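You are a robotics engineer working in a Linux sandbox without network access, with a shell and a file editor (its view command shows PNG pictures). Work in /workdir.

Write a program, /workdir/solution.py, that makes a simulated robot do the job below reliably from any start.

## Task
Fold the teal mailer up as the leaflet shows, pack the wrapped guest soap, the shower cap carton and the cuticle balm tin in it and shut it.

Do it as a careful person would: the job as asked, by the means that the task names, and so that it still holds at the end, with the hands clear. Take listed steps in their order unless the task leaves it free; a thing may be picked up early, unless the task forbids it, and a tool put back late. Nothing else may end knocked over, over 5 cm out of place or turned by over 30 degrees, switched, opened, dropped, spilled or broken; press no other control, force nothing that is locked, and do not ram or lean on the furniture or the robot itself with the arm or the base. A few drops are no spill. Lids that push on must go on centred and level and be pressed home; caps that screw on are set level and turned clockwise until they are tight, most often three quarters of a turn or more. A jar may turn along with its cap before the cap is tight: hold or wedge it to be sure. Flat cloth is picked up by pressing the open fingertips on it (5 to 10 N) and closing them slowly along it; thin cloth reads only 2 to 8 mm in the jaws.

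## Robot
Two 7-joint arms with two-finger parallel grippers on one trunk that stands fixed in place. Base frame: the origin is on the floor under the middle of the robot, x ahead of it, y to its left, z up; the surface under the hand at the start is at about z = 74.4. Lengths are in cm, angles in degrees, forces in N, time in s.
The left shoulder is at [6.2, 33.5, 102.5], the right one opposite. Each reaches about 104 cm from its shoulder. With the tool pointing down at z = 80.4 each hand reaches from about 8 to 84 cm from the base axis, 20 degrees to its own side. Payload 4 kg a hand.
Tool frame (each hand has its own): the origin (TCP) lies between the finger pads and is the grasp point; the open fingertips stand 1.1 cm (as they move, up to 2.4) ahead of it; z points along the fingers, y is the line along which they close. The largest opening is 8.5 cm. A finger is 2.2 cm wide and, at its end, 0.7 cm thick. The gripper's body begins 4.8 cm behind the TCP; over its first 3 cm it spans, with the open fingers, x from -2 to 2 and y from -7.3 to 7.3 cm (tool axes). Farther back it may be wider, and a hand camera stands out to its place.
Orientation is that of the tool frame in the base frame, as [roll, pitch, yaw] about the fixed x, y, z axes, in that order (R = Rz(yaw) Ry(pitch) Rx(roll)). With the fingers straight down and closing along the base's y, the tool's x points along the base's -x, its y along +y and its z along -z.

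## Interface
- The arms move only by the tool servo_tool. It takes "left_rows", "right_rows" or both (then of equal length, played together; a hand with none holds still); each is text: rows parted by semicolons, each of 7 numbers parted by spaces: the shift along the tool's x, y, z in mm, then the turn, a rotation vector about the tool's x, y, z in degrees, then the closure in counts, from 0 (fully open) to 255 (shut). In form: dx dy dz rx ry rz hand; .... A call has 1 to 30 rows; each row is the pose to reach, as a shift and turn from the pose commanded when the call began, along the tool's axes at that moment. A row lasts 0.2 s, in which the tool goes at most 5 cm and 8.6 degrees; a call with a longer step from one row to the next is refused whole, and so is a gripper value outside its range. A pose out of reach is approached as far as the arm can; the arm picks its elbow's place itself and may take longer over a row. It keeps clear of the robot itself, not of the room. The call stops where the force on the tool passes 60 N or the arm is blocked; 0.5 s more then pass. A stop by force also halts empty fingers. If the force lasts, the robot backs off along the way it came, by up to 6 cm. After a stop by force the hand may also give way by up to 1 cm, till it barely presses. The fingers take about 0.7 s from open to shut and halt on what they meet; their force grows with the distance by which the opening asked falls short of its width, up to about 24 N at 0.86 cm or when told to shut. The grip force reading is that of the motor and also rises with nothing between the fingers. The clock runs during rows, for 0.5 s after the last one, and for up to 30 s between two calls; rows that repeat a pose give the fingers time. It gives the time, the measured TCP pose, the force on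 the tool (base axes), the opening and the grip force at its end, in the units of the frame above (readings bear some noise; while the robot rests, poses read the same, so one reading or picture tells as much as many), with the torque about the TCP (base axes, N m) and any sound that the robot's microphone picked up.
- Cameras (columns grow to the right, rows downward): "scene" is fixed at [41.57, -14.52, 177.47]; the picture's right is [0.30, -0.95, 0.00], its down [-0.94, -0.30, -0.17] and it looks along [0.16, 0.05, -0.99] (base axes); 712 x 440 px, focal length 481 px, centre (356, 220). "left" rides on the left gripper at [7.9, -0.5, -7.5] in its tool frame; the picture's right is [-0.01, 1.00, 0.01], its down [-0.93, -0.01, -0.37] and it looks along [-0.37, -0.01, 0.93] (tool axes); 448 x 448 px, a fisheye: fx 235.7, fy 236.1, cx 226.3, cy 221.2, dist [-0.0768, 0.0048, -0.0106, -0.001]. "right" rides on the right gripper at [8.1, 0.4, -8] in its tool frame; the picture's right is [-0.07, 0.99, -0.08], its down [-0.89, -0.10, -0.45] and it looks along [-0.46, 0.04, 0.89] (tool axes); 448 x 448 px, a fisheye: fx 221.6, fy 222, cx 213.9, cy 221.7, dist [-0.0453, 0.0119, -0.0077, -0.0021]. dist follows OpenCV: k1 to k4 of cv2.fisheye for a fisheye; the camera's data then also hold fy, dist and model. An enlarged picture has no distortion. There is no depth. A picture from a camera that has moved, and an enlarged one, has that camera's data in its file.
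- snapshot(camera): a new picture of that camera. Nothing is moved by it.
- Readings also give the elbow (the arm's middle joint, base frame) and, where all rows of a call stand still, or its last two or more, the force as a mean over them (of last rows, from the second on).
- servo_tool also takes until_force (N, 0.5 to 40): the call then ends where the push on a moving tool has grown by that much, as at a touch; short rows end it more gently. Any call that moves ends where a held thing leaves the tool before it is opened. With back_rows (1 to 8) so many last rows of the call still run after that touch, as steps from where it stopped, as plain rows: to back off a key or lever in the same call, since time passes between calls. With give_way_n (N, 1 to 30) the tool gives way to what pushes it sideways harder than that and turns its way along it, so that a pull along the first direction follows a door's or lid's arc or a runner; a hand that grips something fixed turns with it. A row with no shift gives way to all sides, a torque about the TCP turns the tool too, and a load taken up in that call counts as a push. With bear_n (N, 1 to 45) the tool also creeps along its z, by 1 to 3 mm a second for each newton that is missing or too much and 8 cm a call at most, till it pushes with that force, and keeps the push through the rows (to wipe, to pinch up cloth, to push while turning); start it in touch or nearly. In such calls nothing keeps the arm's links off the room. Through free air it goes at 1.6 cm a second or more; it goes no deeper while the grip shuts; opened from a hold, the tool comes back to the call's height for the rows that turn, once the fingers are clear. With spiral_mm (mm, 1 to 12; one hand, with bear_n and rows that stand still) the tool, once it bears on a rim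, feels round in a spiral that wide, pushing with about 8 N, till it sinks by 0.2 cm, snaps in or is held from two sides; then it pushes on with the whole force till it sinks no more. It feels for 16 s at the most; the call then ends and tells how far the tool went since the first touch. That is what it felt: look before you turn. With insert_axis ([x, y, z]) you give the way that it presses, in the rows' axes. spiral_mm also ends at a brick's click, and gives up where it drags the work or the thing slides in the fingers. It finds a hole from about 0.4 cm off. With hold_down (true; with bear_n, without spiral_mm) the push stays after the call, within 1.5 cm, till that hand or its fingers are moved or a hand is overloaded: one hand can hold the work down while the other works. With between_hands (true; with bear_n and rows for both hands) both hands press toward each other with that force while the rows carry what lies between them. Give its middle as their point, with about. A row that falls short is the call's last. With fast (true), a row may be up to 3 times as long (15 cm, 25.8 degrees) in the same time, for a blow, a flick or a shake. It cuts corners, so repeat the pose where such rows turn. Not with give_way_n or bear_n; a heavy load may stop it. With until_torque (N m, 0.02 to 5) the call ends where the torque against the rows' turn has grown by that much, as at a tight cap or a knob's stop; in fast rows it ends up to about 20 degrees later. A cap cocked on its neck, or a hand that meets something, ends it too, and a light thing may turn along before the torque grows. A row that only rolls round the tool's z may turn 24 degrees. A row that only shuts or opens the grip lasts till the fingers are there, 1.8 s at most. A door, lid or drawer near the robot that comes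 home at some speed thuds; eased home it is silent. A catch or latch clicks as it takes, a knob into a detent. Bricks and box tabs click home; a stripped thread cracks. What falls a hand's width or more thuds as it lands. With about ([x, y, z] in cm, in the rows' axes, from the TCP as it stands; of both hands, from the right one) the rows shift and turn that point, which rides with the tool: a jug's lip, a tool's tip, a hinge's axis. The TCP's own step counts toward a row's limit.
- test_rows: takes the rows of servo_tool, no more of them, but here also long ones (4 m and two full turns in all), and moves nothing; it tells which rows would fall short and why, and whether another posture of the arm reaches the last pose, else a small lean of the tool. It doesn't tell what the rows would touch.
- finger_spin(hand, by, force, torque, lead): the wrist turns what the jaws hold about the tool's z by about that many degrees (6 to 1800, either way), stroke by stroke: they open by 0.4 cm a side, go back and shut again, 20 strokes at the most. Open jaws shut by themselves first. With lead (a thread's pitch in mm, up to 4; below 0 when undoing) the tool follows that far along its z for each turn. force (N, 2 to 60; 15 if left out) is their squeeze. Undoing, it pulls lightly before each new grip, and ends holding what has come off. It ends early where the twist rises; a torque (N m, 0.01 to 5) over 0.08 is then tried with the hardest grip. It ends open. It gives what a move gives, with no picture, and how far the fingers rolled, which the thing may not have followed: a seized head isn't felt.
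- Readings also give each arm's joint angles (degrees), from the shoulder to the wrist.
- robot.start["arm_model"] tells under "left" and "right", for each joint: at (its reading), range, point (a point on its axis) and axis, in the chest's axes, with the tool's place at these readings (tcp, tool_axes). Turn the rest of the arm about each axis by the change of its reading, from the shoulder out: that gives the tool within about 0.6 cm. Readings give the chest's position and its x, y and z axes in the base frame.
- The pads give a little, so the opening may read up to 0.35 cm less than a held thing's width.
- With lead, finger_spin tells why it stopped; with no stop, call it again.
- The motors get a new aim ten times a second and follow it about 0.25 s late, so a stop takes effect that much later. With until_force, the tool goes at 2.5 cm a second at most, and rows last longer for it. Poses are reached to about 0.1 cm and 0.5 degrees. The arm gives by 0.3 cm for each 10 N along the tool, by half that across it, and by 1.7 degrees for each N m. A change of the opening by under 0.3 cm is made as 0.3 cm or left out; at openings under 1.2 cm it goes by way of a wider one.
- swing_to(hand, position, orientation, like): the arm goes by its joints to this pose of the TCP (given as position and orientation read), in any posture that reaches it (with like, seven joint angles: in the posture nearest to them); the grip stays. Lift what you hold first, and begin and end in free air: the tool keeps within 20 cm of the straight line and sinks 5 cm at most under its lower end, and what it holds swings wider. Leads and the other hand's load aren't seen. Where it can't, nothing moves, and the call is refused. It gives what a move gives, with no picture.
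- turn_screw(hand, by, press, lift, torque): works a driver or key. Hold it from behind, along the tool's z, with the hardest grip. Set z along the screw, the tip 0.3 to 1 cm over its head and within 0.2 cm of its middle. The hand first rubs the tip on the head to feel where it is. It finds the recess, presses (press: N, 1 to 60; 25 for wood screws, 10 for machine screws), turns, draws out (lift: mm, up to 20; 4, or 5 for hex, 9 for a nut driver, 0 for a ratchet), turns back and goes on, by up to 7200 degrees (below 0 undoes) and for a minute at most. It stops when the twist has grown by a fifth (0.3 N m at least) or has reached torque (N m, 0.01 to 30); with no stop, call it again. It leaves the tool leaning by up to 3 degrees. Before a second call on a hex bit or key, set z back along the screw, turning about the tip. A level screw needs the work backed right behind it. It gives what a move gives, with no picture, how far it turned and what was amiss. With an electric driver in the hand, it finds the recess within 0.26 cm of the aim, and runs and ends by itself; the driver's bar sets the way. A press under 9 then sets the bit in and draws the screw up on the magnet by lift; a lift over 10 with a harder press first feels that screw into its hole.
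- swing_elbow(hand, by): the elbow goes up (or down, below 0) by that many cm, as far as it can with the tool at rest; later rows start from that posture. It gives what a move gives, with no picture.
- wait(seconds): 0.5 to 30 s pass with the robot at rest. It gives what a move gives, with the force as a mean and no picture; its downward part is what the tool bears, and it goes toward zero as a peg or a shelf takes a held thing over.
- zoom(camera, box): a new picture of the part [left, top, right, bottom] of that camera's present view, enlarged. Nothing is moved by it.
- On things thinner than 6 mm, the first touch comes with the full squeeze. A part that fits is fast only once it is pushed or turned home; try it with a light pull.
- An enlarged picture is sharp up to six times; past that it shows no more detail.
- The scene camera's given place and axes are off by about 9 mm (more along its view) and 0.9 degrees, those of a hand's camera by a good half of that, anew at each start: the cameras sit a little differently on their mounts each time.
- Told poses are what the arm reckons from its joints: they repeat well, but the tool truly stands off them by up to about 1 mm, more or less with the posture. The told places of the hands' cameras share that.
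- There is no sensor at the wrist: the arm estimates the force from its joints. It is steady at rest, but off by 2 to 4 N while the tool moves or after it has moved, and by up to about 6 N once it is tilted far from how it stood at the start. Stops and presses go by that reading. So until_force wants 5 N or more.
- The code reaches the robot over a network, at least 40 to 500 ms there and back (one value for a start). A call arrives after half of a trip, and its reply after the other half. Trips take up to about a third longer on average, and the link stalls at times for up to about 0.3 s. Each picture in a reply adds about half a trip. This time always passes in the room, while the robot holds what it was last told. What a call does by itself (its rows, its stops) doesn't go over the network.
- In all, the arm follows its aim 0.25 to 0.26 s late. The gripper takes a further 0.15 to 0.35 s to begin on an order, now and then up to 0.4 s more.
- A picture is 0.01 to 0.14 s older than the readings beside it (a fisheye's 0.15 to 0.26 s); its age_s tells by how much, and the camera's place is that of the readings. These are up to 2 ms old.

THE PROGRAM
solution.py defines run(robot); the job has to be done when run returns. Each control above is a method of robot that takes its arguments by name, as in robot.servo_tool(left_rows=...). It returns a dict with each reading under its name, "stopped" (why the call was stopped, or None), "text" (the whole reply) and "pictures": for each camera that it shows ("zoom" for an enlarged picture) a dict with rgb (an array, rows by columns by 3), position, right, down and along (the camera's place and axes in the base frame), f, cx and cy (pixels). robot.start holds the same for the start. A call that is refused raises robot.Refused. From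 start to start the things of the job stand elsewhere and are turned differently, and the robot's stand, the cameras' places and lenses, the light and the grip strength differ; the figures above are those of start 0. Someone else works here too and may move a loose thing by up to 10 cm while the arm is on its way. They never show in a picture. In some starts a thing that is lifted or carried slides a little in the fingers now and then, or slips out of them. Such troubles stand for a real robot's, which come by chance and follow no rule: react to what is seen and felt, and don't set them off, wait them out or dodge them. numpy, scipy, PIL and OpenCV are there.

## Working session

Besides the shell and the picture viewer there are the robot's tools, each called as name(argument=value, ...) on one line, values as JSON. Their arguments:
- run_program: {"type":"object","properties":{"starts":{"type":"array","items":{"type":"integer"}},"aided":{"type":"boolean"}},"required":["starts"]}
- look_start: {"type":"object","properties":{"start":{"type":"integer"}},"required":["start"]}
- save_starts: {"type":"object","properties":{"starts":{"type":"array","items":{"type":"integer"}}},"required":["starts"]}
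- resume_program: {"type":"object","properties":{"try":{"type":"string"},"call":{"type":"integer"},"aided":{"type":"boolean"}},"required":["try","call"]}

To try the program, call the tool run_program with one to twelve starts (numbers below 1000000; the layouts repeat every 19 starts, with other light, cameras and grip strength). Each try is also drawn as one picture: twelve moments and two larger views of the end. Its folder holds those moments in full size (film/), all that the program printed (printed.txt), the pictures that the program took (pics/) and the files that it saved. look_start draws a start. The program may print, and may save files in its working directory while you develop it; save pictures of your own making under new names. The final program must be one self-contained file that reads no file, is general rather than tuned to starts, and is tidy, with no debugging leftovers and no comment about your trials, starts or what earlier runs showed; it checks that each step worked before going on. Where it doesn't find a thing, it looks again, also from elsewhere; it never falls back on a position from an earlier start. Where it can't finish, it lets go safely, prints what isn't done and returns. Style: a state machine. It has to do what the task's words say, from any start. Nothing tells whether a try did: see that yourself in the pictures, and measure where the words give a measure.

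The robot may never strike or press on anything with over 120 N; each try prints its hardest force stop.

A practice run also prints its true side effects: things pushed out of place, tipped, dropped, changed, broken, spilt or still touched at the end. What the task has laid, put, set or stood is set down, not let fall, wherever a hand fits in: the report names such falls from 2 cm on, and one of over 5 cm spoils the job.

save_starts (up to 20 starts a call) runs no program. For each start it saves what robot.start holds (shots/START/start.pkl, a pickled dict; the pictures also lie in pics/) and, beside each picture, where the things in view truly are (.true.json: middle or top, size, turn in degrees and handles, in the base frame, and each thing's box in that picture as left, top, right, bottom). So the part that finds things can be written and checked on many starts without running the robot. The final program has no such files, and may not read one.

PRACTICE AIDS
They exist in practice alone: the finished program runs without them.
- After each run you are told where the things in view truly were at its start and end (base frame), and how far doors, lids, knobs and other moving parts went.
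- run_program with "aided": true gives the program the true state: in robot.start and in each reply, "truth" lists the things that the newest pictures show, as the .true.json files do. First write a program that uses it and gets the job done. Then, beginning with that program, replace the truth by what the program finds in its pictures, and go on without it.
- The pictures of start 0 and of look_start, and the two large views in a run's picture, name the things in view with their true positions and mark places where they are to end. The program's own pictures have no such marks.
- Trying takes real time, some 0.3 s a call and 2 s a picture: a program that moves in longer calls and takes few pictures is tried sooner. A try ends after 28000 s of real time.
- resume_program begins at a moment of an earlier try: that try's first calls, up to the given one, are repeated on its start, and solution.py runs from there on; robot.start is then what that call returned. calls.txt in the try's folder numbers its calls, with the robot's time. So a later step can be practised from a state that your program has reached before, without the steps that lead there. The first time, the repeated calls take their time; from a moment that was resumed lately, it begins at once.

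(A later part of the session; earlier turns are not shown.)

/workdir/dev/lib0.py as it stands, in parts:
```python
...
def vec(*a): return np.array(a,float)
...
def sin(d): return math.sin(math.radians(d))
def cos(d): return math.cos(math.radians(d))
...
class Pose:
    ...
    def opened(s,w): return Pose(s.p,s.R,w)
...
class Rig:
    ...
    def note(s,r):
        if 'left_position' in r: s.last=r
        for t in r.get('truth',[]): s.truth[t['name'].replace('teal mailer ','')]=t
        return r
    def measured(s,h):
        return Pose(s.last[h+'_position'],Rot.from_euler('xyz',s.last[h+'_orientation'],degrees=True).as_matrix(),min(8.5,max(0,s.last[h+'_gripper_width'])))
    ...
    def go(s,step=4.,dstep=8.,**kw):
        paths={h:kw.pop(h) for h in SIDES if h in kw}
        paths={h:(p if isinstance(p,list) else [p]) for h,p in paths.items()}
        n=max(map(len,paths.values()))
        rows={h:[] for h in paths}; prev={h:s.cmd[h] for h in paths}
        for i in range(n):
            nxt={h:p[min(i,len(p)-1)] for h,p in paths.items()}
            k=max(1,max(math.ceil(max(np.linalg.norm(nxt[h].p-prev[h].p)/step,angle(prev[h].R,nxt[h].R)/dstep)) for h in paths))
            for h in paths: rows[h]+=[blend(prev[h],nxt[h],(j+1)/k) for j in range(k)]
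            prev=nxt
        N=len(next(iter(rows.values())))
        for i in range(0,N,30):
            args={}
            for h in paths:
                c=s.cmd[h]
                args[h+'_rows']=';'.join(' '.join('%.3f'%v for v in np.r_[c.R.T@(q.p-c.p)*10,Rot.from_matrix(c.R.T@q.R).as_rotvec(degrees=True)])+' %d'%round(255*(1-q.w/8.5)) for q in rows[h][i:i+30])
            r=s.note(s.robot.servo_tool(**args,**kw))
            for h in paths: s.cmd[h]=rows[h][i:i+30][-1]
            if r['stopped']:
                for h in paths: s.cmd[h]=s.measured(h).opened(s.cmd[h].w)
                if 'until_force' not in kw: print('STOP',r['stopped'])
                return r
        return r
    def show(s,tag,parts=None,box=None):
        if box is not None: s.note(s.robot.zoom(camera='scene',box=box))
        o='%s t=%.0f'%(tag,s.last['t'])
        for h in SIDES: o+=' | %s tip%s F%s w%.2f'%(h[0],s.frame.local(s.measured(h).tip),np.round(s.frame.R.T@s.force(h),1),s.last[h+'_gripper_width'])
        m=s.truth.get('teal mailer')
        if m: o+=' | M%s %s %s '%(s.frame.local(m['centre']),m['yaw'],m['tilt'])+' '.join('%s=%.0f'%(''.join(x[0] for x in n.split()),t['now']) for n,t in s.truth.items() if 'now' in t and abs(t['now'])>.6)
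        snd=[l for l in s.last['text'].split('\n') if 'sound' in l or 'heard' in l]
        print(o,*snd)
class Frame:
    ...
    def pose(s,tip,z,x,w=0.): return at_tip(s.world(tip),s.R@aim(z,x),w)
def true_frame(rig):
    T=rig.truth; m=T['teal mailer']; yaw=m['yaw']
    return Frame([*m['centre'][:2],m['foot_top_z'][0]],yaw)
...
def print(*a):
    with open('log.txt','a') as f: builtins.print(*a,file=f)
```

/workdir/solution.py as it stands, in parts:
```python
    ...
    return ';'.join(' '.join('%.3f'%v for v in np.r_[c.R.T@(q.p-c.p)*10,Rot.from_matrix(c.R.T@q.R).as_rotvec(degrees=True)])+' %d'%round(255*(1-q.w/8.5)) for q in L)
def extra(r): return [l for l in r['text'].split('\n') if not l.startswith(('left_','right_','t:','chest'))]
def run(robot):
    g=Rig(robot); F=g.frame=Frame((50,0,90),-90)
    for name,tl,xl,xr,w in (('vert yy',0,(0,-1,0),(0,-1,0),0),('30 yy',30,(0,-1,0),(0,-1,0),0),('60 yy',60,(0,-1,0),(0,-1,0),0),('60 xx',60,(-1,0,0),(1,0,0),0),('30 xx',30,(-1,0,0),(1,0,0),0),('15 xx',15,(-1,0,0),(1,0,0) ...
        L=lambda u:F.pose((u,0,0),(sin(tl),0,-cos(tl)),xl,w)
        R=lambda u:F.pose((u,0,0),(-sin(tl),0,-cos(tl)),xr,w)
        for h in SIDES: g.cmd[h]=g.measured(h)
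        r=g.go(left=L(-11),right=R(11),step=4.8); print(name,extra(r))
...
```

```bash
cd /workdir; python3 - <<'EOF'
s=open('dev/lib0.py').read()
s=s.replace("""            if r['stopped']:
                for h in paths: s.cmd""","""            for l in r['text'].split('\\n'):
                if not l.startswith(('left_','right_','t:','chest','left joints','right joints','stopped','stops so')): print('  !',l)
            for h in paths:
                if h+' hand out of reach' in r['text']: s.cmd[h]=s.measured(h).opened(s.cmd[h].w)
            if r['stopped']:
                for h in paths: s.cmd""")
open('dev/lib0.py','w').write(s)
EOF
cat > dev/e1.py <<'EOF'
def run(robot):
    g=Rig(robot); F=g.frame=true_frame(g)
    L=lambda p:F.pose(p,(.5,0,-1),(1,0,0),5)
    Rr=lambda p:F.pose(p,(0,-.0,-1),(0,-1,0))
    U=2.5
    r=g.go(left=L((-3,2,1)),right=Rr((U,-13.5,1)))
    g.go(left=L((-3,2,-1.)),right=Rr((U,-13,-.1)),step=.5); g.show('z')
    z=-.1
    for v in (-12,-11.4):
        g.go(right=Rr((U,v,z)),step=.3); g.show('in %s'%v)
    for a in (5,15,25,35,45):
        g.go(right=Rr((U,-6.7-4.7*cos(a),z+5.2*sin(a))),step=.3); g.show('arc %s'%a)
    if g.truth['front wall']['now']<10: return
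    g.go(right=Rr((U,-14,4))); g.show('free')
    g.go(right=Rr((U,-14,.3))); 
    g.go(right=[Rr((U,-11,.3)),Rr((U,-9,2)),Rr((6,-6.8,3))],step=1); g.show('90')
    g.go(right=Rr((6,-12,3))); g.show('free')
    for v,z in ((-5.3,3),(-3.8,2.5),(-3,1.3)):
        g.go(right=[Rr((6,-7,2.5)),Rr((6,v,3)),Rr((6,v,z))],step=1); g.show('over')
        g.go(right=[Rr((6,v,3)),Rr((6,-12,3))],step=1); g.show('free')
    g.note(robot.wait(seconds=10)); g.show('wait',box=[300,100,540,360])
EOF
cat dev/lib0.py dev/e1.py > solution.py
```

```text
(no output)
```

run_program(starts=[17], aided=true)

```text
start 17: the program ran to its end; ended at 14 s after 9 calls; force stops 0; side effects: guest box is still touched; picture: runs/008_start17/film.png
truly, at the start (base frame, cm): teal mailer middle [51.9, 2.8, 74.9], turned -97.0 degrees; wrapped guest soap middle [64.2, -23.4, 75.7], turned -145.0 degrees; teal mailer inside top [52.3, 2.8, 75.0], turned -97.0 degrees; shower cap carton middle [40.5, -25.9, 75.7], turned -27.0 degrees; cuticle balm tin middle [47.4, 33.3, 75.6], turned -134.0 degrees; teal mailer right inner wall middle [49.7, -15.8, 74.9], turned to 0.0 degrees (shut 90.0, open 0.0); teal mailer right wall top middle [50.1, -12.7, 74.9], turned to 0.0 degrees (shut 90.0, open 0.0); teal mailer right outer wall middle [50.4, -9.6, 74.9], turned to -0.0 degrees (shut 90.0, open 0.0); teal mailer left front ear middle [45.1, 15.5, 74.9], turned to -0.0 degrees (shut 90.0, open 0.0); teal mailer right back ear middle [58.8, -9.9, 74.9], turned to 0.0 degrees (shut 90.0, open 0.0); teal mailer right front ear middle [42.3, -7.9, 74.9], turned to -0.0 degrees (shut 90.0, open 0.0); teal mailer left outer wall middle [53.4, 15.2, 74.9], turned to -0.0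 degrees (shut 90.0, open 0.0); teal mailer left wall top middle [53.8, 18.3, 74.9], turned to 0.0 degrees (shut 90.0, open 0.0); teal mailer front wall middle [43.5, 3.8, 74.9], turned to 0.0 degrees (shut 90.0, open 0.0); teal mailer left inner wall middle [54.2, 21.4, 74.9], turned to 0.0 degrees (shut 90.0, open 0.0); teal mailer right lid wing middle [67.6, -10.1, 74.9], turned to 0.0 degrees (shut 90.0, open 0.0)
truly, at the end (base frame, cm): teal mailer middle [52.6, 2.7, 74.9], turned -96.0 degrees; wrapped guest soap middle [64.2, -23.4, 75.7], turned -145.0 degrees; teal mailer inside top [53.0, 2.7, 75.0], turned -96.0 degrees; shower cap carton middle [40.5, -25.9, 75.7], turned -27.0 degrees; cuticle balm tin middle [47.4, 33.3, 75.6], turned -134.0 degrees; teal mailer front wall middle [44.2, 3.5, 75.0], turned to 0.8 degrees (shut 90.0, open 0.0); teal mailer back wall middle [61.1, 1.9, 74.9], turned to 0.0 degrees (shut 90.0, open 0.0); teal mailer left outer wall middle [53.8, 15.2, 74.9], turned to 0.0 degrees (shut 90.0, open 0.0); teal mailer left back ear middle [62.0, 13.7, 74.9], turned to 0.0 degrees (shut 90.0, open 0.0); teal mailer right front ear middle [43.1, -8.2, 75.0], turned to 0.0 degrees (shut 90.0, open 0.0); teal mailer left wall top middle [54.1, 18.3, 74.9], turned to -0.0 degrees (shut 90.0, open 0.0); teal mailer left front ear middle [45.4, 15.3, 75.0], turned to 0.0 degrees (shut 90.0, open 0.0); teal mailer left inner wall middle [54.4, 21.4, 74.9], turned to -0.0 degrees (shut 90.0, open 0.0); teal mailer lid middle [69.4, 1.1, 74.9], turned to -0.0 degrees (shut 90.0, open 0.0); teal mailer right outer wall middle [51.4, -9.7, 74.9], turned to 0.0 degrees (shut 90.0, open 0.0); teal mailer right back ear middle [59.8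, -9.8, 74.9], turned to 0.0 degrees (shut 90.0, open 0.0)
truly, parts that move: teal mailer right inner wall turns from 90 (shut) to 0 (open) degrees: 0 at the start, 0 to 0 on the way, 0 at the end; teal mailer right wall top turns from 90 (shut) to 0 (open) degrees: 0 at the start, 0 to 0 on the way, 0 at the end; teal mailer right outer wall turns from 90 (shut) to 0 (open) degrees: -0 at the start, -0 to -0 on the way, 0 at the end; teal mailer left front ear turns from 90 (shut) to 0 (open) degrees: -0 at the start, -0 to -0 on the way, 0 at the end; teal mailer right back ear turns from 90 (shut) to 0 (open) degrees: 0 at the start, 0 to 0 on the way, 0 at the end; teal mailer right front ear turns from 90 (shut) to 0 (open) degrees: -0 at the start, -0 to -0 on the way, 0 at the end; teal mailer left outer wall turns from 90 (shut) to 0 (open) degrees: -0 at the start, -0 to -0 on the way, 0 at the end; teal mailer left wall top turns from 90 (shut) to 0 (open) degrees: 0 at the start, 0 to 0 on the way, -0 at the end
```

```bash
/workdir/dev/L
```

```text
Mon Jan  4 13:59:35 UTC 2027
z t=5 | l tip[-2.92  2.1   0.56] F[-2.5 -6.1 24.3] w5.31 | r tip[  2.48 -13.05  -0.04] F[-0.3 -0.8  2.2] w0.00 | M[-0.01  0.1   0.1 ] -97.0 0 
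in -12 t=6 | l tip[-2.91  2.17  0.56] F[-2.3 -5.3 23.3] w5.31 | r tip[  2.5  -12.33  -0.01] F[-0.1 -5.9  3.2] w0.00 | M[-0.02  0.2   0.1 ] -97.0 0 
in -11.4 t=7 | l tip[-2.92  2.34  0.54] F[-2.  -4.8 23.6] w5.35 | r tip[  2.52 -11.93  -0.  ] F[ 0.8 -8.8  4.8] w0.00 | M[-0.06  0.5   0.1 ] -96.0 0 
arc 5 t=8 | l tip[-2.92  2.37  0.52] F[-1.3 -4.6 23.2] w5.35 | r tip[  2.58 -11.82   0.19] F[ 0.6 -6.7  0.4] w0.00 | M[0.03 0.61 0.1 ] -96.0 0 fw=2
arc 15 t=10 | l tip[-2.92  2.4   0.52] F[-2.  -4.7 22.6] w5.35 | r tip[  2.53 -11.34   1.25] F[ 0.1  0.  -0.8] w0.00 | M[0.01 0.71 0.1 ] -96.0 0 fw=1
arc 25 t=11 | l tip[-2.92  2.39  0.51] F[-2.  -4.7 22.4] w5.35 | r tip[  2.54 -10.97   2.14] F[-0.   0.3 -0.7] w0.00 | M[0.01 0.71 0.1 ] -96.0 0 fw=1
arc 35 t=12 | l tip[-2.92  2.4   0.51] F[-1.8 -4.7 22.2] w5.35 | r tip[  2.49 -10.5    2.87] F[ 0.2 -0.5 -0.8] w0.00 | M[0.01 0.71 0.1 ] -96.0 0 fw=1
arc 45 t=14 | l tip[-2.91  2.4   0.51] F[-2.  -4.6 22.3] w5.35 | r tip[  2.55 -10.07   3.6 ] F[-0.8 -0.7 -1.2] w0.00 | M[0.01 0.71 0.1 ] -96.0 0 fw=1
```

```bash
cd /workdir; cat > dev/e1.py <<'EOF'
def run(robot):
    g=Rig(robot); F=g.frame=true_frame(g)
    L=lambda p:g.frame.pose(p,(.6,-.3,-1),(1,0,0),0)
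    Rr=lambda p:g.frame.pose(p,(0,0,-1),(-1,0,0))
    U=3
    r=g.go(left=L((1,4,1)),right=Rr((U,-15,1)))
    g.go(left=L((1,4,-1.4)),right=Rr((U,-13,.3)),step=.5); g.show('z')
    for k in range(5):
        g.frame=true_frame(g); g.frame.c[2]=F.c[2]
        g.go(right=[Rr((U,-13,1)),Rr((U,-12.6,-.1)),Rr((U,-12,-.1)),Rr((U,-11.2,-.1))]+[Rr((U,-6.3-4.9*cos(a),-.1+5.2*sin(a))) for a in (5,12,20,30)],step=1); g.show('stroke')
        if g.truth['front wall']['now']>20: break
    else: return
    g.go(right=Rr((U,-14,3))); g.show('free')
    g.go(left=L((1,4,1))); g.go(left=[L((-6,3,1)),L((-6,3,-1))],step=1)
    Rr=lambda p:g.frame.pose(p,(0,.3,-1),(-1,0,0))
    g.go(right=Rr((6,-14,.5))); 
    Rr=lambda p:g.frame.pose(p,(0,0,-1),(-1,0,0))
    g.go(right=[Rr((6,-13,0)),Rr((6,-11.3,0)),Rr((6,-11,1)),Rr((6,-10,2.5)),Rr((6,-8,3))],step=1); g.show('60')
    g.go(right=Rr((6,-13,3))); g.show('free')
    Rr=lambda p:g.frame.pose(p,(-.3,.3,-1),(-1,0,0))
    g.go(right=[Rr((6,-13,1)),Rr((6,-10,1)),Rr((6,-8,2.5)),Rr((6,-6.3,3))],step=1); g.show('90')
    g.go(right=Rr((6,-12,2))); g.show('free')
    for v,z in ((-5,3),(-3.5,2.5),(-3,1.)):
        g.go(right=[Rr((6,-7,2.5)),Rr((6,v,3)),Rr((6,v,z))],step=1); g.show('over')
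        g.go(right=[Rr((6,v,3)),Rr((6,-12,3))],step=1); g.show('free')
    g.note(robot.wait(seconds=10)); g.show('wait',box=[300,100,540,360])
EOF
cat dev/lib0.py dev/e1.py > solution.py
```

```text
(no output)
```

run_program(starts=[17], aided=true)

```text
start 17: the program ran to its end; ended at 48 s after 19 calls; force stops 0; side effects: guest box is still touched; picture: runs/009_start17/film.png
truly, at the start (base frame, cm): teal mailer middle [51.9, 2.8, 74.9], turned -97.0 degrees; wrapped guest soap middle [64.2, -23.4, 75.7], turned -145.0 degrees; teal mailer inside top [52.3, 2.8, 75.0], turned -97.0 degrees; shower cap carton middle [40.5, -25.9, 75.7], turned -27.0 degrees; cuticle balm tin middle [47.4, 33.3, 75.6], turned -134.0 degrees; teal mailer right inner wall middle [49.7, -15.8, 74.9], turned to 0.0 degrees (shut 90.0, open 0.0); teal mailer right wall top middle [50.1, -12.7, 74.9], turned to 0.0 degrees (shut 90.0, open 0.0); teal mailer right outer wall middle [50.4, -9.6, 74.9], turned to -0.0 degrees (shut 90.0, open 0.0); teal mailer left front ear middle [45.1, 15.5, 74.9], turned to -0.0 degrees (shut 90.0, open 0.0); teal mailer right back ear middle [58.8, -9.9, 74.9], turned to 0.0 degrees (shut 90.0, open 0.0); teal mailer right front ear middle [42.3, -7.9, 74.9], turned to -0.0 degrees (shut 90.0, open 0.0); teal mailer left outer wall middle [53.4, 15.2, 74.9], turned to -0.0 degrees (shut 90.0, open 0.0); teal mailer left wall top middle [53.8, 18.3, 74.9], turned to 0.0 degrees (shut 90.0, open 0.0); teal mailer front wall middle [43.5, 3.8, 74.9], turned to 0.0 degrees (shut 90.0, open 0.0); teal mailer left inner wall middle [54.2, 21.4, 74.9], turned to 0.0 degrees (shut 90.0, open 0.0); teal mailer right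 lid wing middle [67.6, -10.1, 74.9], turned to 0.0 degrees (shut 90.0, open 0.0)
truly, at the end (base frame, cm): teal mailer middle [54.0, 2.4, 74.9], turned -88.0 degrees; wrapped guest soap middle [64.2, -23.4, 75.7], turned -145.0 degrees; teal mailer inside top [54.4, 2.4, 75.0], turned -88.0 degrees; shower cap carton middle [40.5, -25.9, 75.7], turned -27.0 degrees; cuticle balm tin middle [47.4, 33.3, 75.6], turned -134.0 degrees; teal mailer left outer wall middle [53.6, 14.9, 74.9], turned to 0.0 degrees (shut 90.0, open 0.0); teal mailer left back ear middle [62.0, 14.5, 74.9], turned to 0.0 degrees (shut 90.0, open 0.0); teal mailer back wall middle [62.5, 2.7, 74.9], turned to 0.0 degrees (shut 90.0, open 0.0); teal mailer front wall middle [45.7, 2.1, 75.7], turned to 14.9 degrees (shut 90.0, open 0.0); teal mailer left wall top middle [53.5, 18.0, 74.9], turned to -0.0 degrees (shut 90.0, open 0.0); teal mailer right front ear middle [46.2, -9.7, 75.6], turned to 0.1 degrees (shut 90.0, open 0.0); teal mailer left inner wall middle [53.4, 21.1, 74.9], turned to -0.0 degrees (shut 90.0, open 0.0); teal mailer left front ear middle [45.4, 13.9, 75.6], turned to 0.0 degrees (shut 90.0, open 0.0); teal mailer left lid wing middle [70.7, 13.9, 74.9], turned to 0.0 degrees (shut 90.0, open 0.0); teal mailer lid middle [70.9, 2.9, 74.9], turned to -0.0 degrees (shut 90.0, open 0.0); teal mailer right outer wall middle [54.4, -10.1, 74.9], turned to 0.0 degrees (shut 90.0, open 0.0)
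truly, parts that move: teal mailer right inner wall turns from 90 (shut) to 0 (open) degrees: 0 at the start, 0 to 0 on the way, 0 at the end; teal mailer right wall top turns from 90 (shut) to 0 (open) degrees: 0 at the start, 0 to 0 on the way, -0 at the end; teal mailer right outer wall turns from 90 (shut) to 0 (open) degrees: -0 at the start, -0 to -0 on the way, 0 at the end; teal mailer left front ear turns from 90 (shut) to 0 (open) degrees: -0 at the start, -0 to -0 on the way, 0 at the end; teal mailer right back ear turns from 90 (shut) to 0 (open) degrees: 0 at the start, 0 to 0.1 on the way, 0.1 at the end; teal mailer right front ear turns from 90 (shut) to 0 (open) degrees: -0 at the start, -0 to 0.1 on the way, 0.1 at the end; teal mailer left outer wall turns from 90 (shut) to 0 (open) degrees: -0 at the start, -0 to -0 on the way, 0 at the end; teal mailer left wall top turns from 90 (shut) to 0 (open) degrees: 0 at the start, 0 to 0 on the way, -0 at the end
```

```bash
/workdir/dev/L
```

```text
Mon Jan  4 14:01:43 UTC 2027
z t=5 | l tip[0.96 4.06 0.64] F[ -4.7 -10.2  31.2] w0.00 | r tip[  3.06 -13.04   0.3 ] F[-0.6 -1.3  0. ] w0.00 | M[-0.01  0.1   0.1 ] -97.0 0 
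stroke t=7 | l tip[1.01 4.25 0.63] F[-3.4 -5.6 29.3] w0.00 | r tip[  3.07 -11.06   2.41] F[ 1.2 -8.1  0.7] w0.00 | M[0.06 0.31 0.1 ] -97.0 0 fw=25
free t=8 | l tip[1.02 4.24 0.63] F[-3.5 -5.7 29.5] w0.00 | r tip[  3.03 -13.96   3.  ] F[-0.7  0.4  0.7] w0.00 | M[0.06 0.31 0.1 ] -97.0 0 fw=6
60 t=16 | l tip[-6.25  3.72  0.67] F[-3.2  1.  21.4] w0.00 | r tip[ 6.5  -8.73  3.13] F[  6.7 -13.1   6.6] w0.00 | M[0.02 1.51 0.1 ] -91.0 0 fw=38
free t=17 | l tip[-6.25  3.72  0.67] F[-3.   0.6 21.7] w0.00 | r tip[  6.03 -13.04   3.06] F[-0.3 -0.4 -0.7] w0.00 | M[0.02 1.51 0.1 ] -92.0 0 fw=14
90 t=20 | l tip[-6.26  3.88  0.67] F[-3.1  2.3 21.1] w0.00 | r tip[ 5.98 -6.29  3.01] F[-2.4 -1.7 -0.9] w0.00 | M[0.14 2.13 0.1 ] -88.0 0 fw=15
free t=21 | l tip[-6.25  3.87  0.67] F[-2.9  2.9 21. ] w0.00 | r tip[  6.04 -11.98   2.04] F[-0.8 -1.  -1.1] w0.00 | M[0.14 2.13 0.1 ] -88.0 0 fw=15
over t=24 | l tip[-6.25  3.86  0.67] F[-2.9  2.7 21.1] w0.00 | r tip[ 5.99 -4.96  3.04] F[-0.1 -1.3 -0.3] w0.00 | M[0.15 2.03 0.1 ] -88.0 0 fw=15
free t=26 | l tip[-6.25  3.86  0.67] F[-2.8  2.8 21.1] w0.00 | r tip[  6.05 -12.     3.01] F[-1.6 -0.3 -0.7] w0.00 | M[0.15 2.03 0.1 ] -88.0 0 fw=15
over t=29 | l tip[-6.25  3.86  0.67] F[-2.8  2.4 21.2] w0.00 | r tip[ 5.99 -3.54  2.49] F[-1.2 -1.1 -2.4] w0.00 | M[0.15 2.03 0.1 ] -88.0 0 fw=15
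free t=31 | l tip[-6.24  3.85  0.67] F[-2.7  2.5 21.1] w0.00 | r tip[  5.97 -11.96   3.07] F[-1.8 -0.4  0.2] w0.00 | M[0.15 2.03 0.1 ] -88.0 0 fw=15
over t=35 | l tip[-6.23  3.84  0.67] F[-2.8  2.4 21.1] w0.00 | r tip[ 6.01 -3.01  1.04] F[-1.4 -0.7 -0.9] w0.00 | M[0.15 2.03 0.1 ] -88.0 0 fw=15
free t=38 | l tip[-6.23  3.84  0.67] F[-3.   2.2 21.4] w0.00 | r tip[  6.   -12.05   3.07] F[-1.  -0.3 -0.9] w0.00 | M[0.15 2.03 0.1 ] -88.0 0 fw=15
wait t=48 | l tip[-6.22  3.83  0.67] F[-2.8  2.1 21.1] w0.00 | r tip[  6.01 -12.02   3.03] F[-1.  -0.3 -0.9] w0.00 | M[0.15 2.03 0.1 ] -88.0 0 fw=15
```

```bash
cd /workdir; cat > dev/e1.py <<'EOF'
def run(robot):
    g=Rig(robot); F=g.frame=true_frame(g)
    def refit(): g.frame=true_frame(g); g.frame.c[2]=F.c[2]
    L=lambda p:g.frame.pose(p,(.6,-.3,-1),(1,0,0),0)
    Rr=lambda p:g.frame.pose(p,(0,0,-1),(-1,0,0))
    U=2.5
    r=g.go(left=L((1.5,4,1)),right=Rr((U,-15,1)))
    g.go(left=L((1.5,4,-1.4)),right=Rr((U,-13,.3)),step=.5); g.show('z')
    g.go(right=[Rr((U,-13,1)),Rr((U,-12.6,-.1)),Rr((U,-12,-.1)),Rr((U,-11.2,-.1))]+[Rr((U,-6.3-(4.9+a/150)*cos(a),-.1+5.3*sin(a))) for a in (5,12,20,30,40,50,60)],step=1); g.show('stroke')
    g.go(right=Rr((U,-14,4))); g.show('free')
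    Rr=lambda p:g.frame.pose(p,(0,1,-1),(0,1,0))
    arc=lambda a,r=4:Rr((U,-5.6-r*cos(a)-.78,r*sin(a)-.78+.1))
    for A in (75,90,110,130,150):
        refit()
        a0=g.truth['front wall']['now']
        g.go(right=[arc(a) for a in np.linspace(a0-15,A,8)],step=1); g.show('to %s'%A)
        g.go(right=[arc(a) for a in np.linspace(A,max(20,A-70),4)],step=2); g.show('free')
    g.note(robot.wait(seconds=5)); g.show('wait')
    g.note(robot.wait(seconds=15)); g.show('wait',box=[300,100,540,360])
EOF
cat dev/lib0.py dev/e1.py > solution.py
```

```text
(no output)
```

run_program(starts=[17], aided=true)

```text
start 17: the program ran to its end; ended at 60 s after 17 calls; force stops 1, the hardest at 64 N; side effects: guest box is still touched; picture: runs/010_start17/film.png
truly, at the start (base frame, cm): teal mailer middle [51.9, 2.8, 74.9], turned -97.0 degrees; wrapped guest soap middle [64.2, -23.4, 75.7], turned -145.0 degrees; teal mailer inside top [52.3, 2.8, 75.0], turned -97.0 degrees; shower cap carton middle [40.5, -25.9, 75.7], turned -27.0 degrees; cuticle balm tin middle [47.4, 33.3, 75.6], turned -134.0 degrees; teal mailer right inner wall middle [49.7, -15.8, 74.9], turned to 0.0 degrees (shut 90.0, open 0.0); teal mailer right wall top middle [50.1, -12.7, 74.9], turned to 0.0 degrees (shut 90.0, open 0.0); teal mailer right outer wall middle [50.4, -9.6, 74.9], turned to -0.0 degrees (shut 90.0, open 0.0); teal mailer left front ear middle [45.1, 15.5, 74.9], turned to -0.0 degrees (shut 90.0, open 0.0); teal mailer right back ear middle [58.8, -9.9, 74.9], turned to 0.0 degrees (shut 90.0, open 0.0); teal mailer right front ear middle [42.3, -7.9, 74.9], turned to -0.0 degrees (shut 90.0, open 0.0); teal mailer left outer wall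 middle [53.4, 15.2, 74.9], turned to -0.0 degrees (shut 90.0, open 0.0); teal mailer left wall top middle [53.8, 18.3, 74.9], turned to 0.0 degrees (shut 90.0, open 0.0); teal mailer front wall middle [43.5, 3.8, 74.9], turned to 0.0 degrees (shut 90.0, open 0.0); teal mailer left inner wall middle [54.2, 21.4, 74.9], turned to 0.0 degrees (shut 90.0, open 0.0); teal mailer right lid wing middle [67.6, -10.1, 74.9], turned to 0.0 degrees (shut 90.0, open 0.0)
truly, at the end (base frame, cm): teal mailer middle [52.2, 2.7, 74.9], turned -97.0 degrees; wrapped guest soap middle [64.2, -23.4, 75.7], turned -145.0 degrees; teal mailer inside top [52.6, 2.6, 75.0], turned -97.0 degrees; shower cap carton middle [40.5, -25.9, 75.7], turned -27.0 degrees; cuticle balm tin middle [47.4, 33.3, 75.6], turned -134.0 degrees; teal mailer back wall middle [60.6, 1.6, 74.9], turned to 0.0 degrees (shut 90.0, open 0.0); teal mailer front wall middle [43.8, 3.7, 74.9], turned to 0.0 degrees (shut 90.0, open 0.0); teal mailer right front ear middle [42.5, -8.0, 74.9], turned to 0.3 degrees (shut 90.0, open 0.0); teal mailer right back ear middle [59.0, -10.1, 74.9], turned to 0.0 degrees (shut 90.0, open 0.0); teal mailer lid middle [68.9, 0.6, 74.9], turned to -0.0 degrees (shut 90.0, open 0.0); teal mailer left back ear middle [61.9, 13.4, 74.9], turned to 0.0 degrees (shut 90.0, open 0.0); teal mailer right outer wall middle [50.7, -9.7, 74.9], turned to 0.0 degrees (shut 90.0, open 0.0); teal mailer left outer wall middle [53.7, 15.1, 74.9], turned to 0.0 degrees (shut 90.0, open 0.0); teal mailer left front ear middle [45.3, 15.4, 74.9], turned to 0.1 degrees (shut 90.0, open 0.0); teal mailer right wall top middle [50.3, -12.8, 74.9], turned to -0.0 degrees (shut 90.0, open 0.0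); teal mailer right lid wing middle [67.8, -10.2, 74.9], turned to 0.0 degrees (shut 90.0, open 0.0)
truly, parts that move: teal mailer right inner wall turns from 90 (shut) to 0 (open) degrees: 0 at the start, 0 to 0 on the way, 0 at the end; teal mailer right wall top turns from 90 (shut) to 0 (open) degrees: 0 at the start, 0 to 0 on the way, -0 at the end; teal mailer right outer wall turns from 90 (shut) to 0 (open) degrees: -0 at the start, -0 to -0 on the way, 0 at the end; teal mailer left front ear turns from 90 (shut) to 0 (open) degrees: -0 at the start, -0 to 0.2 on the way, 0.1 at the end; teal mailer right back ear turns from 90 (shut) to 0 (open) degrees: 0 at the start, 0 to 0 on the way, 0 at the end; teal mailer right front ear turns from 90 (shut) to 0 (open) degrees: -0 at the start, -0 to 0.3 on the way, 0.3 at the end; teal mailer left outer wall turns from 90 (shut) to 0 (open) degrees: -0 at the start, -0 to -0 on the way, 0 at the end; teal mailer left wall top turns from 90 (shut) to 0 (open) degrees: 0 at the start, 0 to 0 on the way, 0 at the end
```

```bash
/workdir/dev/L
```

```text
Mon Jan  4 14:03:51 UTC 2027
z t=5 | l tip[1.46 4.01 0.63] F[ -5.1 -11.5  31.1] w0.00 | r tip[  2.55 -13.1    0.32] F[-0.5 -0.7 -0.4] w0.00 | M[-0.01  0.1   0.1 ] -97.0 0 
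stroke t=8 | l tip[1.48 4.31 0.64] F[-4.2 -6.4 29.1] w0.00 | r tip[ 2.51 -8.97  4.52] F[-1.   0.1  0. ] w0.00 | M[0.06 0.31 0.1 ] -97.0 0 
free t=9 | l tip[1.48 4.31 0.64] F[-4.2 -6.4 29.5] w0.00 | r tip[  2.52 -14.04   3.96] F[-1.   0.5 -0.6] w0.00 | M[0.06 0.31 0.1 ] -97.0 0 
STOP stopped in row 14 (right hand): the force on the tool passed its limit at 64 N (the readings are from after the stop); the commanded pose is now the measured one
to 75 t=15 | l tip[1.45 4.07 0.74] F[-0.4 -3.6  2.6] w0.00 | r tip[  2.58 -11.29   0.75] F[ 3.6 -2.8  5.2] w0.00 | M[-0.01  0.1   0.1 ] -97.0 0 
free t=16 | l tip[1.46 4.1  0.74] F[-0.  -3.8  2. ] w0.00 | r tip[ 2.38 -9.87  0.96] F[-0.8 -0.3  5. ] w0.00 | M[-0.01  0.1   0.1 ] -97.0 0 
to 90 t=20 | l tip[1.47 4.   0.74] F[ 0.2 -3.9  1.9] w0.00 | r tip[ 2.35 -6.32  3.25] F[-1.2 -1.2 -1.7] w0.00 | M[0.  0.  0.1] -97.0 0 
free t=22 | l tip[1.47 4.   0.74] F[ 0.3 -3.6  1.6] w0.00 | r tip[ 2.37 -9.95  0.96] F[0.1 1.1 5.4] w0.00 | M[0.  0.  0.1] -97.0 0 
to 110 t=26 | l tip[1.47 4.   0.74] F[ 0.2 -3.9  1.9] w0.00 | r tip[ 2.41 -4.94  3.03] F[ 0.2 -1.5 -0.7] w0.00 | M[0.  0.  0.1] -97.0 0 
free t=27 | l tip[1.47 4.   0.74] F[ 0.3 -3.7  1.9] w0.00 | r tip[ 2.4  -9.44  1.84] F[ 1.  -1.1 -1.3] w0.00 | M[0.  0.  0.1] -97.0 0 
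to 130 t=32 | l tip[1.5  3.97 0.74] F[ 0.6 -3.9  2. ] w0.00 | r tip[ 2.36 -3.74  2.26] F[-0.4 -1.2 -0.5] w0.00 | M[0.  0.  0.1] -97.0 0 
free t=33 | l tip[1.5  3.97 0.74] F[ 0.7 -3.5  1.9] w0.00 | r tip[ 2.36 -8.31  2.75] F[ 0.5 -0.1 -1.8] w0.00 | M[0.  0.  0.1] -97.0 0 
to 150 t=38 | l tip[1.55 3.97 0.74] F[ 0.5 -3.6  1.4] w0.00 | r tip[ 2.44 -2.85  1.27] F[ 0.7 -1.  -1.1] w0.00 | M[ 0.01 -0.1   0.1 ] -97.0 0 
free t=39 | l tip[1.55 3.98 0.74] F[ 0.6 -3.3  1.4] w0.00 | r tip[ 2.38 -7.04  3.23] F[ 1.  -0.4 -1.9] w0.00 | M[ 0.01 -0.1   0.1 ] -97.0 0 
wait t=45 | l tip[1.55 3.98 0.74] F[ 0.7 -3.4  1.5] w0.00 | r tip[ 2.37 -7.    3.2 ] F[ 1.  -0.5 -1.8] w0.00 | M[ 0.01 -0.1   0.1 ] -97.0 0 
wait t=60 | l tip[1.55 3.99 0.74] F[ 1.4 -3.2  1.7] w0.00 | r tip[ 2.37 -7.    3.2 ] F[ 1.  -0.6 -1.8] w0.00 | M[ 0.01 -0.1   0.1 ] -97.0 0 
```

```bash
cd /workdir; cat > dev/e1.py <<'EOF'
def run(robot):
    g=Rig(robot); F=g.frame=true_frame(g)
    def refit(): g.frame=true_frame(g); g.frame.c[2]=F.c[2]
    L=lambda p:g.frame.pose(p,(.6,-.3,-1),(1,0,0),0)
    Rr=lambda p,t=0:g.frame.pose(vec(*p)+(0,.65-.65*cos(t),-.65*sin(t)),(0,sin(t),-cos(t)),(-1,0,0))
    U=2.5
    r=g.go(left=L((1.5,4,1)),right=Rr((U,-15,1)))
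    g.go(left=L((1.5,4,-1.4)),right=Rr((U,-13,.3)),step=.5); g.show('z')
    for k in range(4):
        refit()
        g.go(right=[Rr((U,-13,1),-3)]+[Rr((U,-12.6,-.2),-3)]*2+[Rr((U,-11.2,-.2),-3)]*3+[Rr((U,-6.3-4.9*cos(a),-.1+5.3*sin(a)),t) for a,t in ((3,0),(6,7),(12,15),(20,20),(30,20),(40,20))],step=1); g.show('stroke')
        if g.truth['front wall']['now']>20: break
    else: return
    g.go(right=Rr((U,-14,3),20)); g.show('free')
    Rr=lambda p:g.frame.pose(p,(0,1,-1),(-1,0,0))
    arc=lambda a,r=4:Rr((U,-5.6-r*cos(a)-.46,max(.6,r*sin(a)-.46+.1)))
    g.go(right=Rr((U,-13,.7)))
    for A in (60,90,110,130,150):
        refit()
        a0=g.truth['front wall']['now']
        g.go(right=[arc(a) for a in np.linspace(a0-15,A,8)],step=1); g.show('to %s'%A)
        g.go(right=[arc(a) for a in np.linspace(A,max(10,A-70),4)],step=2); g.show('free')
    g.note(robot.wait(seconds=5)); g.show('wait')
    g.note(robot.wait(seconds=10)); g.show('wait',box=[300,100,540,360])
EOF
cat dev/lib0.py dev/e1.py > solution.py
```

```text
(no output)
```

run_program(starts=[17], aided=true)

```text
start 17: the program ran to its end; ended at 52 s after 19 calls; force stops 0; side effects: guest box is still touched; guest box front is still touched; picture: runs/011_start17/film.png
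truly, at the start (base frame, cm): teal mailer middle [51.9, 2.8, 74.9], turned -97.0 degrees; wrapped guest soap middle [64.2, -23.4, 75.7], turned -145.0 degrees; teal mailer inside top [52.3, 2.8, 75.0], turned -97.0 degrees; shower cap carton middle [40.5, -25.9, 75.7], turned -27.0 degrees; cuticle balm tin middle [47.4, 33.3, 75.6], turned -134.0 degrees; teal mailer right inner wall middle [49.7, -15.8, 74.9], turned to 0.0 degrees (shut 90.0, open 0.0); teal mailer right wall top middle [50.1, -12.7, 74.9], turned to 0.0 degrees (shut 90.0, open 0.0); teal mailer right outer wall middle [50.4, -9.6, 74.9], turned to -0.0 degrees (shut 90.0, open 0.0); teal mailer left front ear middle [45.1, 15.5, 74.9], turned to -0.0 degrees (shut 90.0, open 0.0); teal mailer right back ear middle [58.8, -9.9, 74.9], turned to 0.0 degrees (shut 90.0, open 0.0); teal mailer right front ear middle [42.3, -7.9, 74.9], turned to -0.0 degrees (shut 90.0, open 0.0); teal mailer left outer wall middle [53.4, 15.2, 74.9], turned to -0.0 degrees (shut 90.0, open 0.0); teal mailer left wall top middle [53.8, 18.3, 74.9], turned to 0.0 degrees (shut 90.0, open 0.0); teal mailer front wall middle [43.5, 3.8, 74.9], turned to 0.0 degrees (shut 90.0, open 0.0); teal mailer left inner wall middle [54.2, 21.4, 74.9], turned to 0.0 degrees (shut 90.0, open 0.0); teal mailer right lid wing middle [67.6, -10.1, 74.9], turned to 0.0 degrees (shut 90.0, open 0.0)
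truly, at the end (base frame, cm): teal mailer middle [53.4, 2.6, 74.9], turned -96.0 degrees; wrapped guest soap middle [64.2, -23.4, 75.7], turned -145.0 degrees; teal mailer inside top [53.8, 2.6, 75.0], turned -96.0 degrees; shower cap carton middle [40.5, -25.9, 75.7], turned -27.0 degrees; cuticle balm tin middle [47.4, 33.3, 75.6], turned -134.0 degrees; teal mailer front wall middle [47.4, 3.3, 77.8], turned to 82.1 degrees (shut 90.0, open 0.0); teal mailer back wall middle [61.8, 1.7, 74.9], turned to 0.0 degrees (shut 90.0, open 0.0); teal mailer right front ear middle [45.9, -8.4, 77.6], turned to -5.1 degrees (shut 90.0, open 0.0); teal mailer right back ear middle [60.3, -10.0, 74.9], turned to 0.1 degrees (shut 90.0, open 0.0); teal mailer lid middle [70.2, 0.7, 74.9], turned to -0.0 degrees (shut 90.0, open 0.0); teal mailer right outer wall middle [52.0, -9.8, 74.9], turned to 0.0 degrees (shut 90.0, open 0.0); teal mailer left back ear middle [63.0, 13.4, 74.9], turned to 0.1 degrees (shut 90.0, open 0.0); teal mailer left outer wall middle [54.8, 15.0, 74.9], turned to 0.0 degrees (shut 90.0, open 0.0); teal mailer left front ear middle [48.5, 15.0, 77.6], turned to -5.1 degrees (shut 90.0, open 0.0); teal mailer right wall top middle [51.6, -12.9, 74.9], turned to 0.0 degrees (shut 90.0, open 0.0); teal mailer left wall top middle [55.1, 18.1, 74.9], turned to -0.0 degrees (shut 90.0, open 0.0)
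truly, parts that move: teal mailer right inner wall turns from 90 (shut) to 0 (open) degrees: 0 at the start, 0 to 0 on the way, 0 at the end; teal mailer right wall top turns from 90 (shut) to 0 (open) degrees: 0 at the start, 0 to 0 on the way, 0 at the end; teal mailer right outer wall turns from 90 (shut) to 0 (open) degrees: -0 at the start, -0 to -0 on the way, 0 at the end; teal mailer left front ear turns from 90 (shut) to 0 (open) degrees: -0 at the start, -12.7 to -0 on the way, -5.1 at the end; teal mailer right back ear turns from 90 (shut) to 0 (open) degrees: 0 at the start, 0 to 0.1 on the way, 0.1 at the end; teal mailer right front ear turns from 90 (shut) to 0 (open) degrees: -0 at the start, -12.7 to -0 on the way, -5.1 at the end; teal mailer left outer wall turns from 90 (shut) to 0 (open) degrees: -0 at the start, -0 to -0 on the way, 0 at the end; teal mailer left wall top turns from 90 (shut) to 0 (open) degrees: 0 at the start, 0 to 0 on the way, -0 at the end
```

```bash
/workdir/dev/L
```

```text
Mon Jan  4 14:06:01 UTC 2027
z t=5 | l tip[1.53 4.03 0.64] F[ -5.6 -11.7  31.7] w0.00 | r tip[  2.55 -13.03   0.28] F[-0.7 -1.1 -0.4] w0.00 | M[-0.01  0.1   0.1 ] -97.0 0 
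stroke t=8 | l tip[1.57 4.5  0.63] F[-2.6 -3.5 27.7] w0.00 | r tip[  2.51 -10.04   3.11] F[-0.5 -0.8  0.1] w0.00 | M[0.03 0.61 0.1 ] -97.0 0 
stroke t=12 | l tip[1.54 4.07 0.64] F[-1.8  0.1 27.1] w0.00 | r tip[  2.52 -10.51   3.1 ] F[ 1.3 -8.3  1.1] w0.00 | M[0.07 0.21 0.1 ] -96.0 0 fw=34
free t=14 | l tip[1.54 4.07 0.64] F[-1.8 -0.2 27.3] w0.00 | r tip[  2.55 -13.9    2.79] F[-0.6 -1.5 -1.8] w0.00 | M[0.07 0.21 0.1 ] -96.0 0 fw=11
to 60 t=19 | l tip[1.52 4.13 0.64] F[-1.6  5.8 25.3] w0.00 | r tip[ 2.37 -8.87  3.75] F[  4.8 -19.8  16.6] w0.00 | M[-0.04  0.4   0.1 ] -96.0 0 fw=51
free t=20 | l tip[1.52 4.13 0.64] F[-1.6  5.6 25.6] w0.00 | r tip[  2.37 -10.89   0.66] F[  1.2 -17.4   3.5] w0.00 | M[-0.04  0.4   0.1 ] -96.0 0 fw=14
to 90 t=23 | l tip[1.51 3.9  0.65] F[-1.3  7.7 24.5] w0.00 | r tip[ 2.59 -6.03  3.56] F[ 3.  -3.2 -1.4] w0.00 | M[-0.02  0.2   0.1 ] -96.0 0 fw=87
free t=24 | l tip[1.51 3.9  0.64] F[-1.1  7.9 24.2] w0.00 | r tip[ 2.55 -9.74  1.02] F[ 1.3 -0.9 -0.9] w0.00 | M[-0.02  0.2   0.1 ] -96.0 0 fw=42
to 110 t=26 | l tip[1.53 3.69 0.65] F[-1.3  7.6 24.3] w0.00 | r tip[ 2.54 -4.67  3.45] F[ 0.7 -3.4 -1.3] w0.00 | M[0.  0.  0.1] -96.0 0 fw=109
free t=28 | l tip[1.53 3.69 0.64] F[-1.2  7.7 24.3] w0.00 | r tip[ 2.54 -9.06  2.25] F[ 0.1 -1.6 -2.4] w0.00 | M[0.  0.  0.1] -96.0 0 fw=54
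to 130 t=30 | l tip[1.53 3.68 0.64] F[-1.1  7.5 24.2] w0.00 | r tip[ 2.53 -3.42  2.76] F[-0.  -2.5  0.5] w0.00 | M[0.  0.  0.1] -96.0 0 fw=131
free t=32 | l tip[1.53 3.68 0.64] F[-1.1  7.5 24.4] w0.00 | r tip[ 2.51 -7.94  3.15] F[-0.6 -1.  -0.4] w0.00 | M[0.  0.  0.1] -96.0 0 fw=66
to 150 t=34 | l tip[1.55 3.67 0.65] F[-1.1  7.8 24. ] w0.00 | r tip[ 2.54 -2.81  2.06] F[  1.3 -10.4  10. ] w0.00 | M[0.  0.  0.1] -96.0 0 lfe=-13 rfe=-13 fw=146
free t=35 | l tip[1.55 3.67 0.64] F[-1.2  7.4 24.6] w0.00 | r tip[ 2.55 -6.62  3.6 ] F[ 0.8 -1.9 -1.7] w0.00 | M[0.  0.  0.1] -96.0 0 lfe=-5 rfe=-5 fw=82
wait t=41 | l tip[1.55 3.66 0.64] F[-1.2  7.2 24.6] w0.00 | r tip[ 2.54 -6.67  3.61] F[ 1.  -2.2 -1.8] w0.00 | M[0.  0.  0.1] -96.0 0 lfe=-5 rfe=-5 fw=82
wait t=51 | l tip[1.55 3.65 0.63] F[-1.4  6.8 24.5] w0.00 | r tip[ 2.54 -6.67  3.61] F[ 1.1 -2.3 -1.8] w0.00 | M[0.  0.  0.1] -96.0 0 lfe=-5 rfe=-5 fw=82
```

```bash
cd /workdir; cat > dev/e1.py <<'EOF'
def e(a): return vec(cos(a),sin(a))
def run(robot):
    g=Rig(robot); F=g.frame=true_frame(g)
    def refit(): g.frame=true_frame(g); g.frame.c[2]=F.c[2]
    g.go(left=F.pose((-30,0,25),(0,0,-1),(1,0,0),7),right=F.pose((42,0,25),(0,0,-1),(-1,0,0),5),step=4.9)
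    for x in (320,430):
        for y in (140,210,280): robot.zoom(camera='scene',box=[x,y,x+120,y+75])
    L=lambda p:g.frame.pose(p,(.6,0,-1),(1,0,0),7)
    A=lambda u,z,w=5:g.frame.pose((u+.7+w/2,0,z),(0,0,-1),(0,1,0),w)
    r=g.go(left=L((-5,0,1.5)),right=A(22.3,1))
    g.go(left=L((-4.6,-.4,-1.)),right=A(22.3,.3),step=.5); g.show('z')
    for k in range(4):
        refit()
        g.go(right=[A(22.3,1)]+[A(22.1,-.2)]*2+[A(20.8,-.2)]*3+[A(15.6+5.3*cos(a),-.1+5.6*sin(a)) for a in (3,6,12,20,30,40)],step=1); g.show('stroke')
        if g.truth['right inner wall']['now']>10: break
    else: return
    g.go(right=[A(15.6+5.7*cos(a),-.1+5.5*sin(a)) for a in (50,60,70,78)],step=1); g.show('78')
    def P(a,b,s=4.2): return vec(9.58,.08)+5.8*e(a)+.5*e(a+b/2)+s*e(a+b)
    for a,b,w in ((0,88,5),(10,95,5),(30,100,6),(50,110,7),(65,120,7),(75,135,5),(85,155,2.5),(90,172,1.),(90,180,.5)):
        u,z=P(a,b) if a+b<180 else P(a,b,3.5)-(.7+.08,0)
        g.go(right=[A(u,z,w)]*2,step=1); g.show('%s %s'%(a,b))
    g.go(right=[A(u+.25,z,0)]*3,step=1); g.show('shut')
    g.go(right=[A(u-.5,z,1.6)]*3,step=1); g.show('open')
    g.go(right=[A(u-.5,.8,1.6)]*3,step=1); g.show('deep')
    g.go(right=[A(u+.25,.8,0)]*3,step=1); g.show('shut')
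    g.go(right=[A(u-1.75,.8,4)]*3,step=1); g.show('open')
    g.go(right=[A(u-1.75,10,4)],step=2); g.show('up')
    robot.snapshot(camera='left')
EOF
cat dev/lib0.py dev/e1.py > solution.py
```

```text
(no output)
```

run_program(starts=[17], aided=true)

```text
start 17: the program ran to its end; ended at 26 s after 13 calls; force stops 0; side effects: guest box is still touched; picture: runs/012_start17/film.png
truly, at the start (base frame, cm): teal mailer middle [51.9, 2.8, 74.9], turned -97.0 degrees; wrapped guest soap middle [64.2, -23.4, 75.7], turned -145.0 degrees; teal mailer inside top [52.3, 2.8, 75.0], turned -97.0 degrees; shower cap carton middle [40.5, -25.9, 75.7], turned -27.0 degrees; cuticle balm tin middle [47.4, 33.3, 75.6], turned -134.0 degrees; teal mailer right inner wall middle [49.7, -15.8, 74.9], turned to 0.0 degrees (shut 90.0, open 0.0); teal mailer right wall top middle [50.1, -12.7, 74.9], turned to 0.0 degrees (shut 90.0, open 0.0); teal mailer right outer wall middle [50.4, -9.6, 74.9], turned to -0.0 degrees (shut 90.0, open 0.0); teal mailer left front ear middle [45.1, 15.5, 74.9], turned to -0.0 degrees (shut 90.0, open 0.0); teal mailer right back ear middle [58.8, -9.9, 74.9], turned to 0.0 degrees (shut 90.0, open 0.0); teal mailer right front ear middle [42.3, -7.9, 74.9], turned to -0.0 degrees (shut 90.0, open 0.0); teal mailer left outer wall middle [53.4, 15.2, 74.9], turned to -0.0 degrees (shut 90.0, open 0.0); teal mailer left wall top middle [53.8, 18.3, 74.9], turned to 0.0 degrees (shut 90.0, open 0.0); teal mailer front wall middle [43.5, 3.8, 74.9], turned to 0.0 degrees (shut 90.0, open 0.0); teal mailer left inner wall middle [54.2, 21.4, 74.9], turned to 0.0 degrees (shut 90.0, open 0.0); teal mailer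 right lid wing middle [67.6, -10.1, 74.9], turned to 0.0 degrees (shut 90.0, open 0.0)
truly, at the end (base frame, cm): teal mailer middle [52.0, 2.8, 74.9], turned -97.0 degrees; wrapped guest soap middle [64.2, -23.4, 75.7], turned -145.0 degrees; teal mailer inside top [52.4, 2.8, 75.0], turned -97.0 degrees; shower cap carton middle [40.5, -25.9, 75.7], turned -27.0 degrees; cuticle balm tin middle [47.4, 33.3, 75.6], turned -134.0 degrees; teal mailer right inner wall middle [49.7, -15.8, 74.9], turned to 0.0 degrees (shut 90.0, open 0.0); teal mailer left outer wall middle [53.5, 15.2, 74.9], turned to 0.0 degrees (shut 90.0, open 0.0); teal mailer right wall top middle [50.1, -12.7, 74.9], turned to -0.0 degrees (shut 90.0, open 0.0); teal mailer front wall middle [43.5, 3.8, 74.9], turned to 0.0 degrees (shut 90.0, open 0.0); teal mailer left wall top middle [53.8, 18.3, 74.9], turned to -0.0 degrees (shut 90.0, open 0.0); teal mailer left front ear middle [45.1, 15.5, 74.9], turned to 0.0 degrees (shut 90.0, open 0.0); teal mailer back wall middle [60.4, 1.8, 74.9], turned to 0.0 degrees (shut 90.0, open 0.0); teal mailer left back ear middle [61.7, 13.5, 74.9], turned to 0.0 degrees (shut 90.0, open 0.0); teal mailer right outer wall middle [50.5, -9.6, 74.9], turned to 0.0 degrees (shut 90.0, open 0.0); teal mailer left inner wall middle [54.2, 21.4, 74.9], turned to -0.0 degrees (shut 90.0, open 0.0); teal mailer right front ear middle [42.3, -7.9, 74.9], turned to 0.0 degrees (shut 90.0, open 0.0)
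truly, parts that move: teal mailer right inner wall turns from 90 (shut) to 0 (open) degrees: 0 at the start, 0 to 0 on the way, 0 at the end; teal mailer right wall top turns from 90 (shut) to 0 (open) degrees: 0 at the start, 0 to 0 on the way, -0 at the end; teal mailer right outer wall turns from 90 (shut) to 0 (open) degrees: -0 at the start, -0 to -0 on the way, 0 at the end; teal mailer left front ear turns from 90 (shut) to 0 (open) degrees: -0 at the start, -0 to -0 on the way, 0 at the end; teal mailer right back ear turns from 90 (shut) to 0 (open) degrees: 0 at the start, 0 to 0 on the way, 0 at the end; teal mailer right front ear turns from 90 (shut) to 0 (open) degrees: -0 at the start, -0 to -0 on the way, 0 at the end; teal mailer left outer wall turns from 90 (shut) to 0 (open) degrees: -0 at the start, -0 to -0 on the way, 0 at the end; teal mailer left wall top turns from 90 (shut) to 0 (open) degrees: 0 at the start, 0 to 0 on the way, -0 at the end
```

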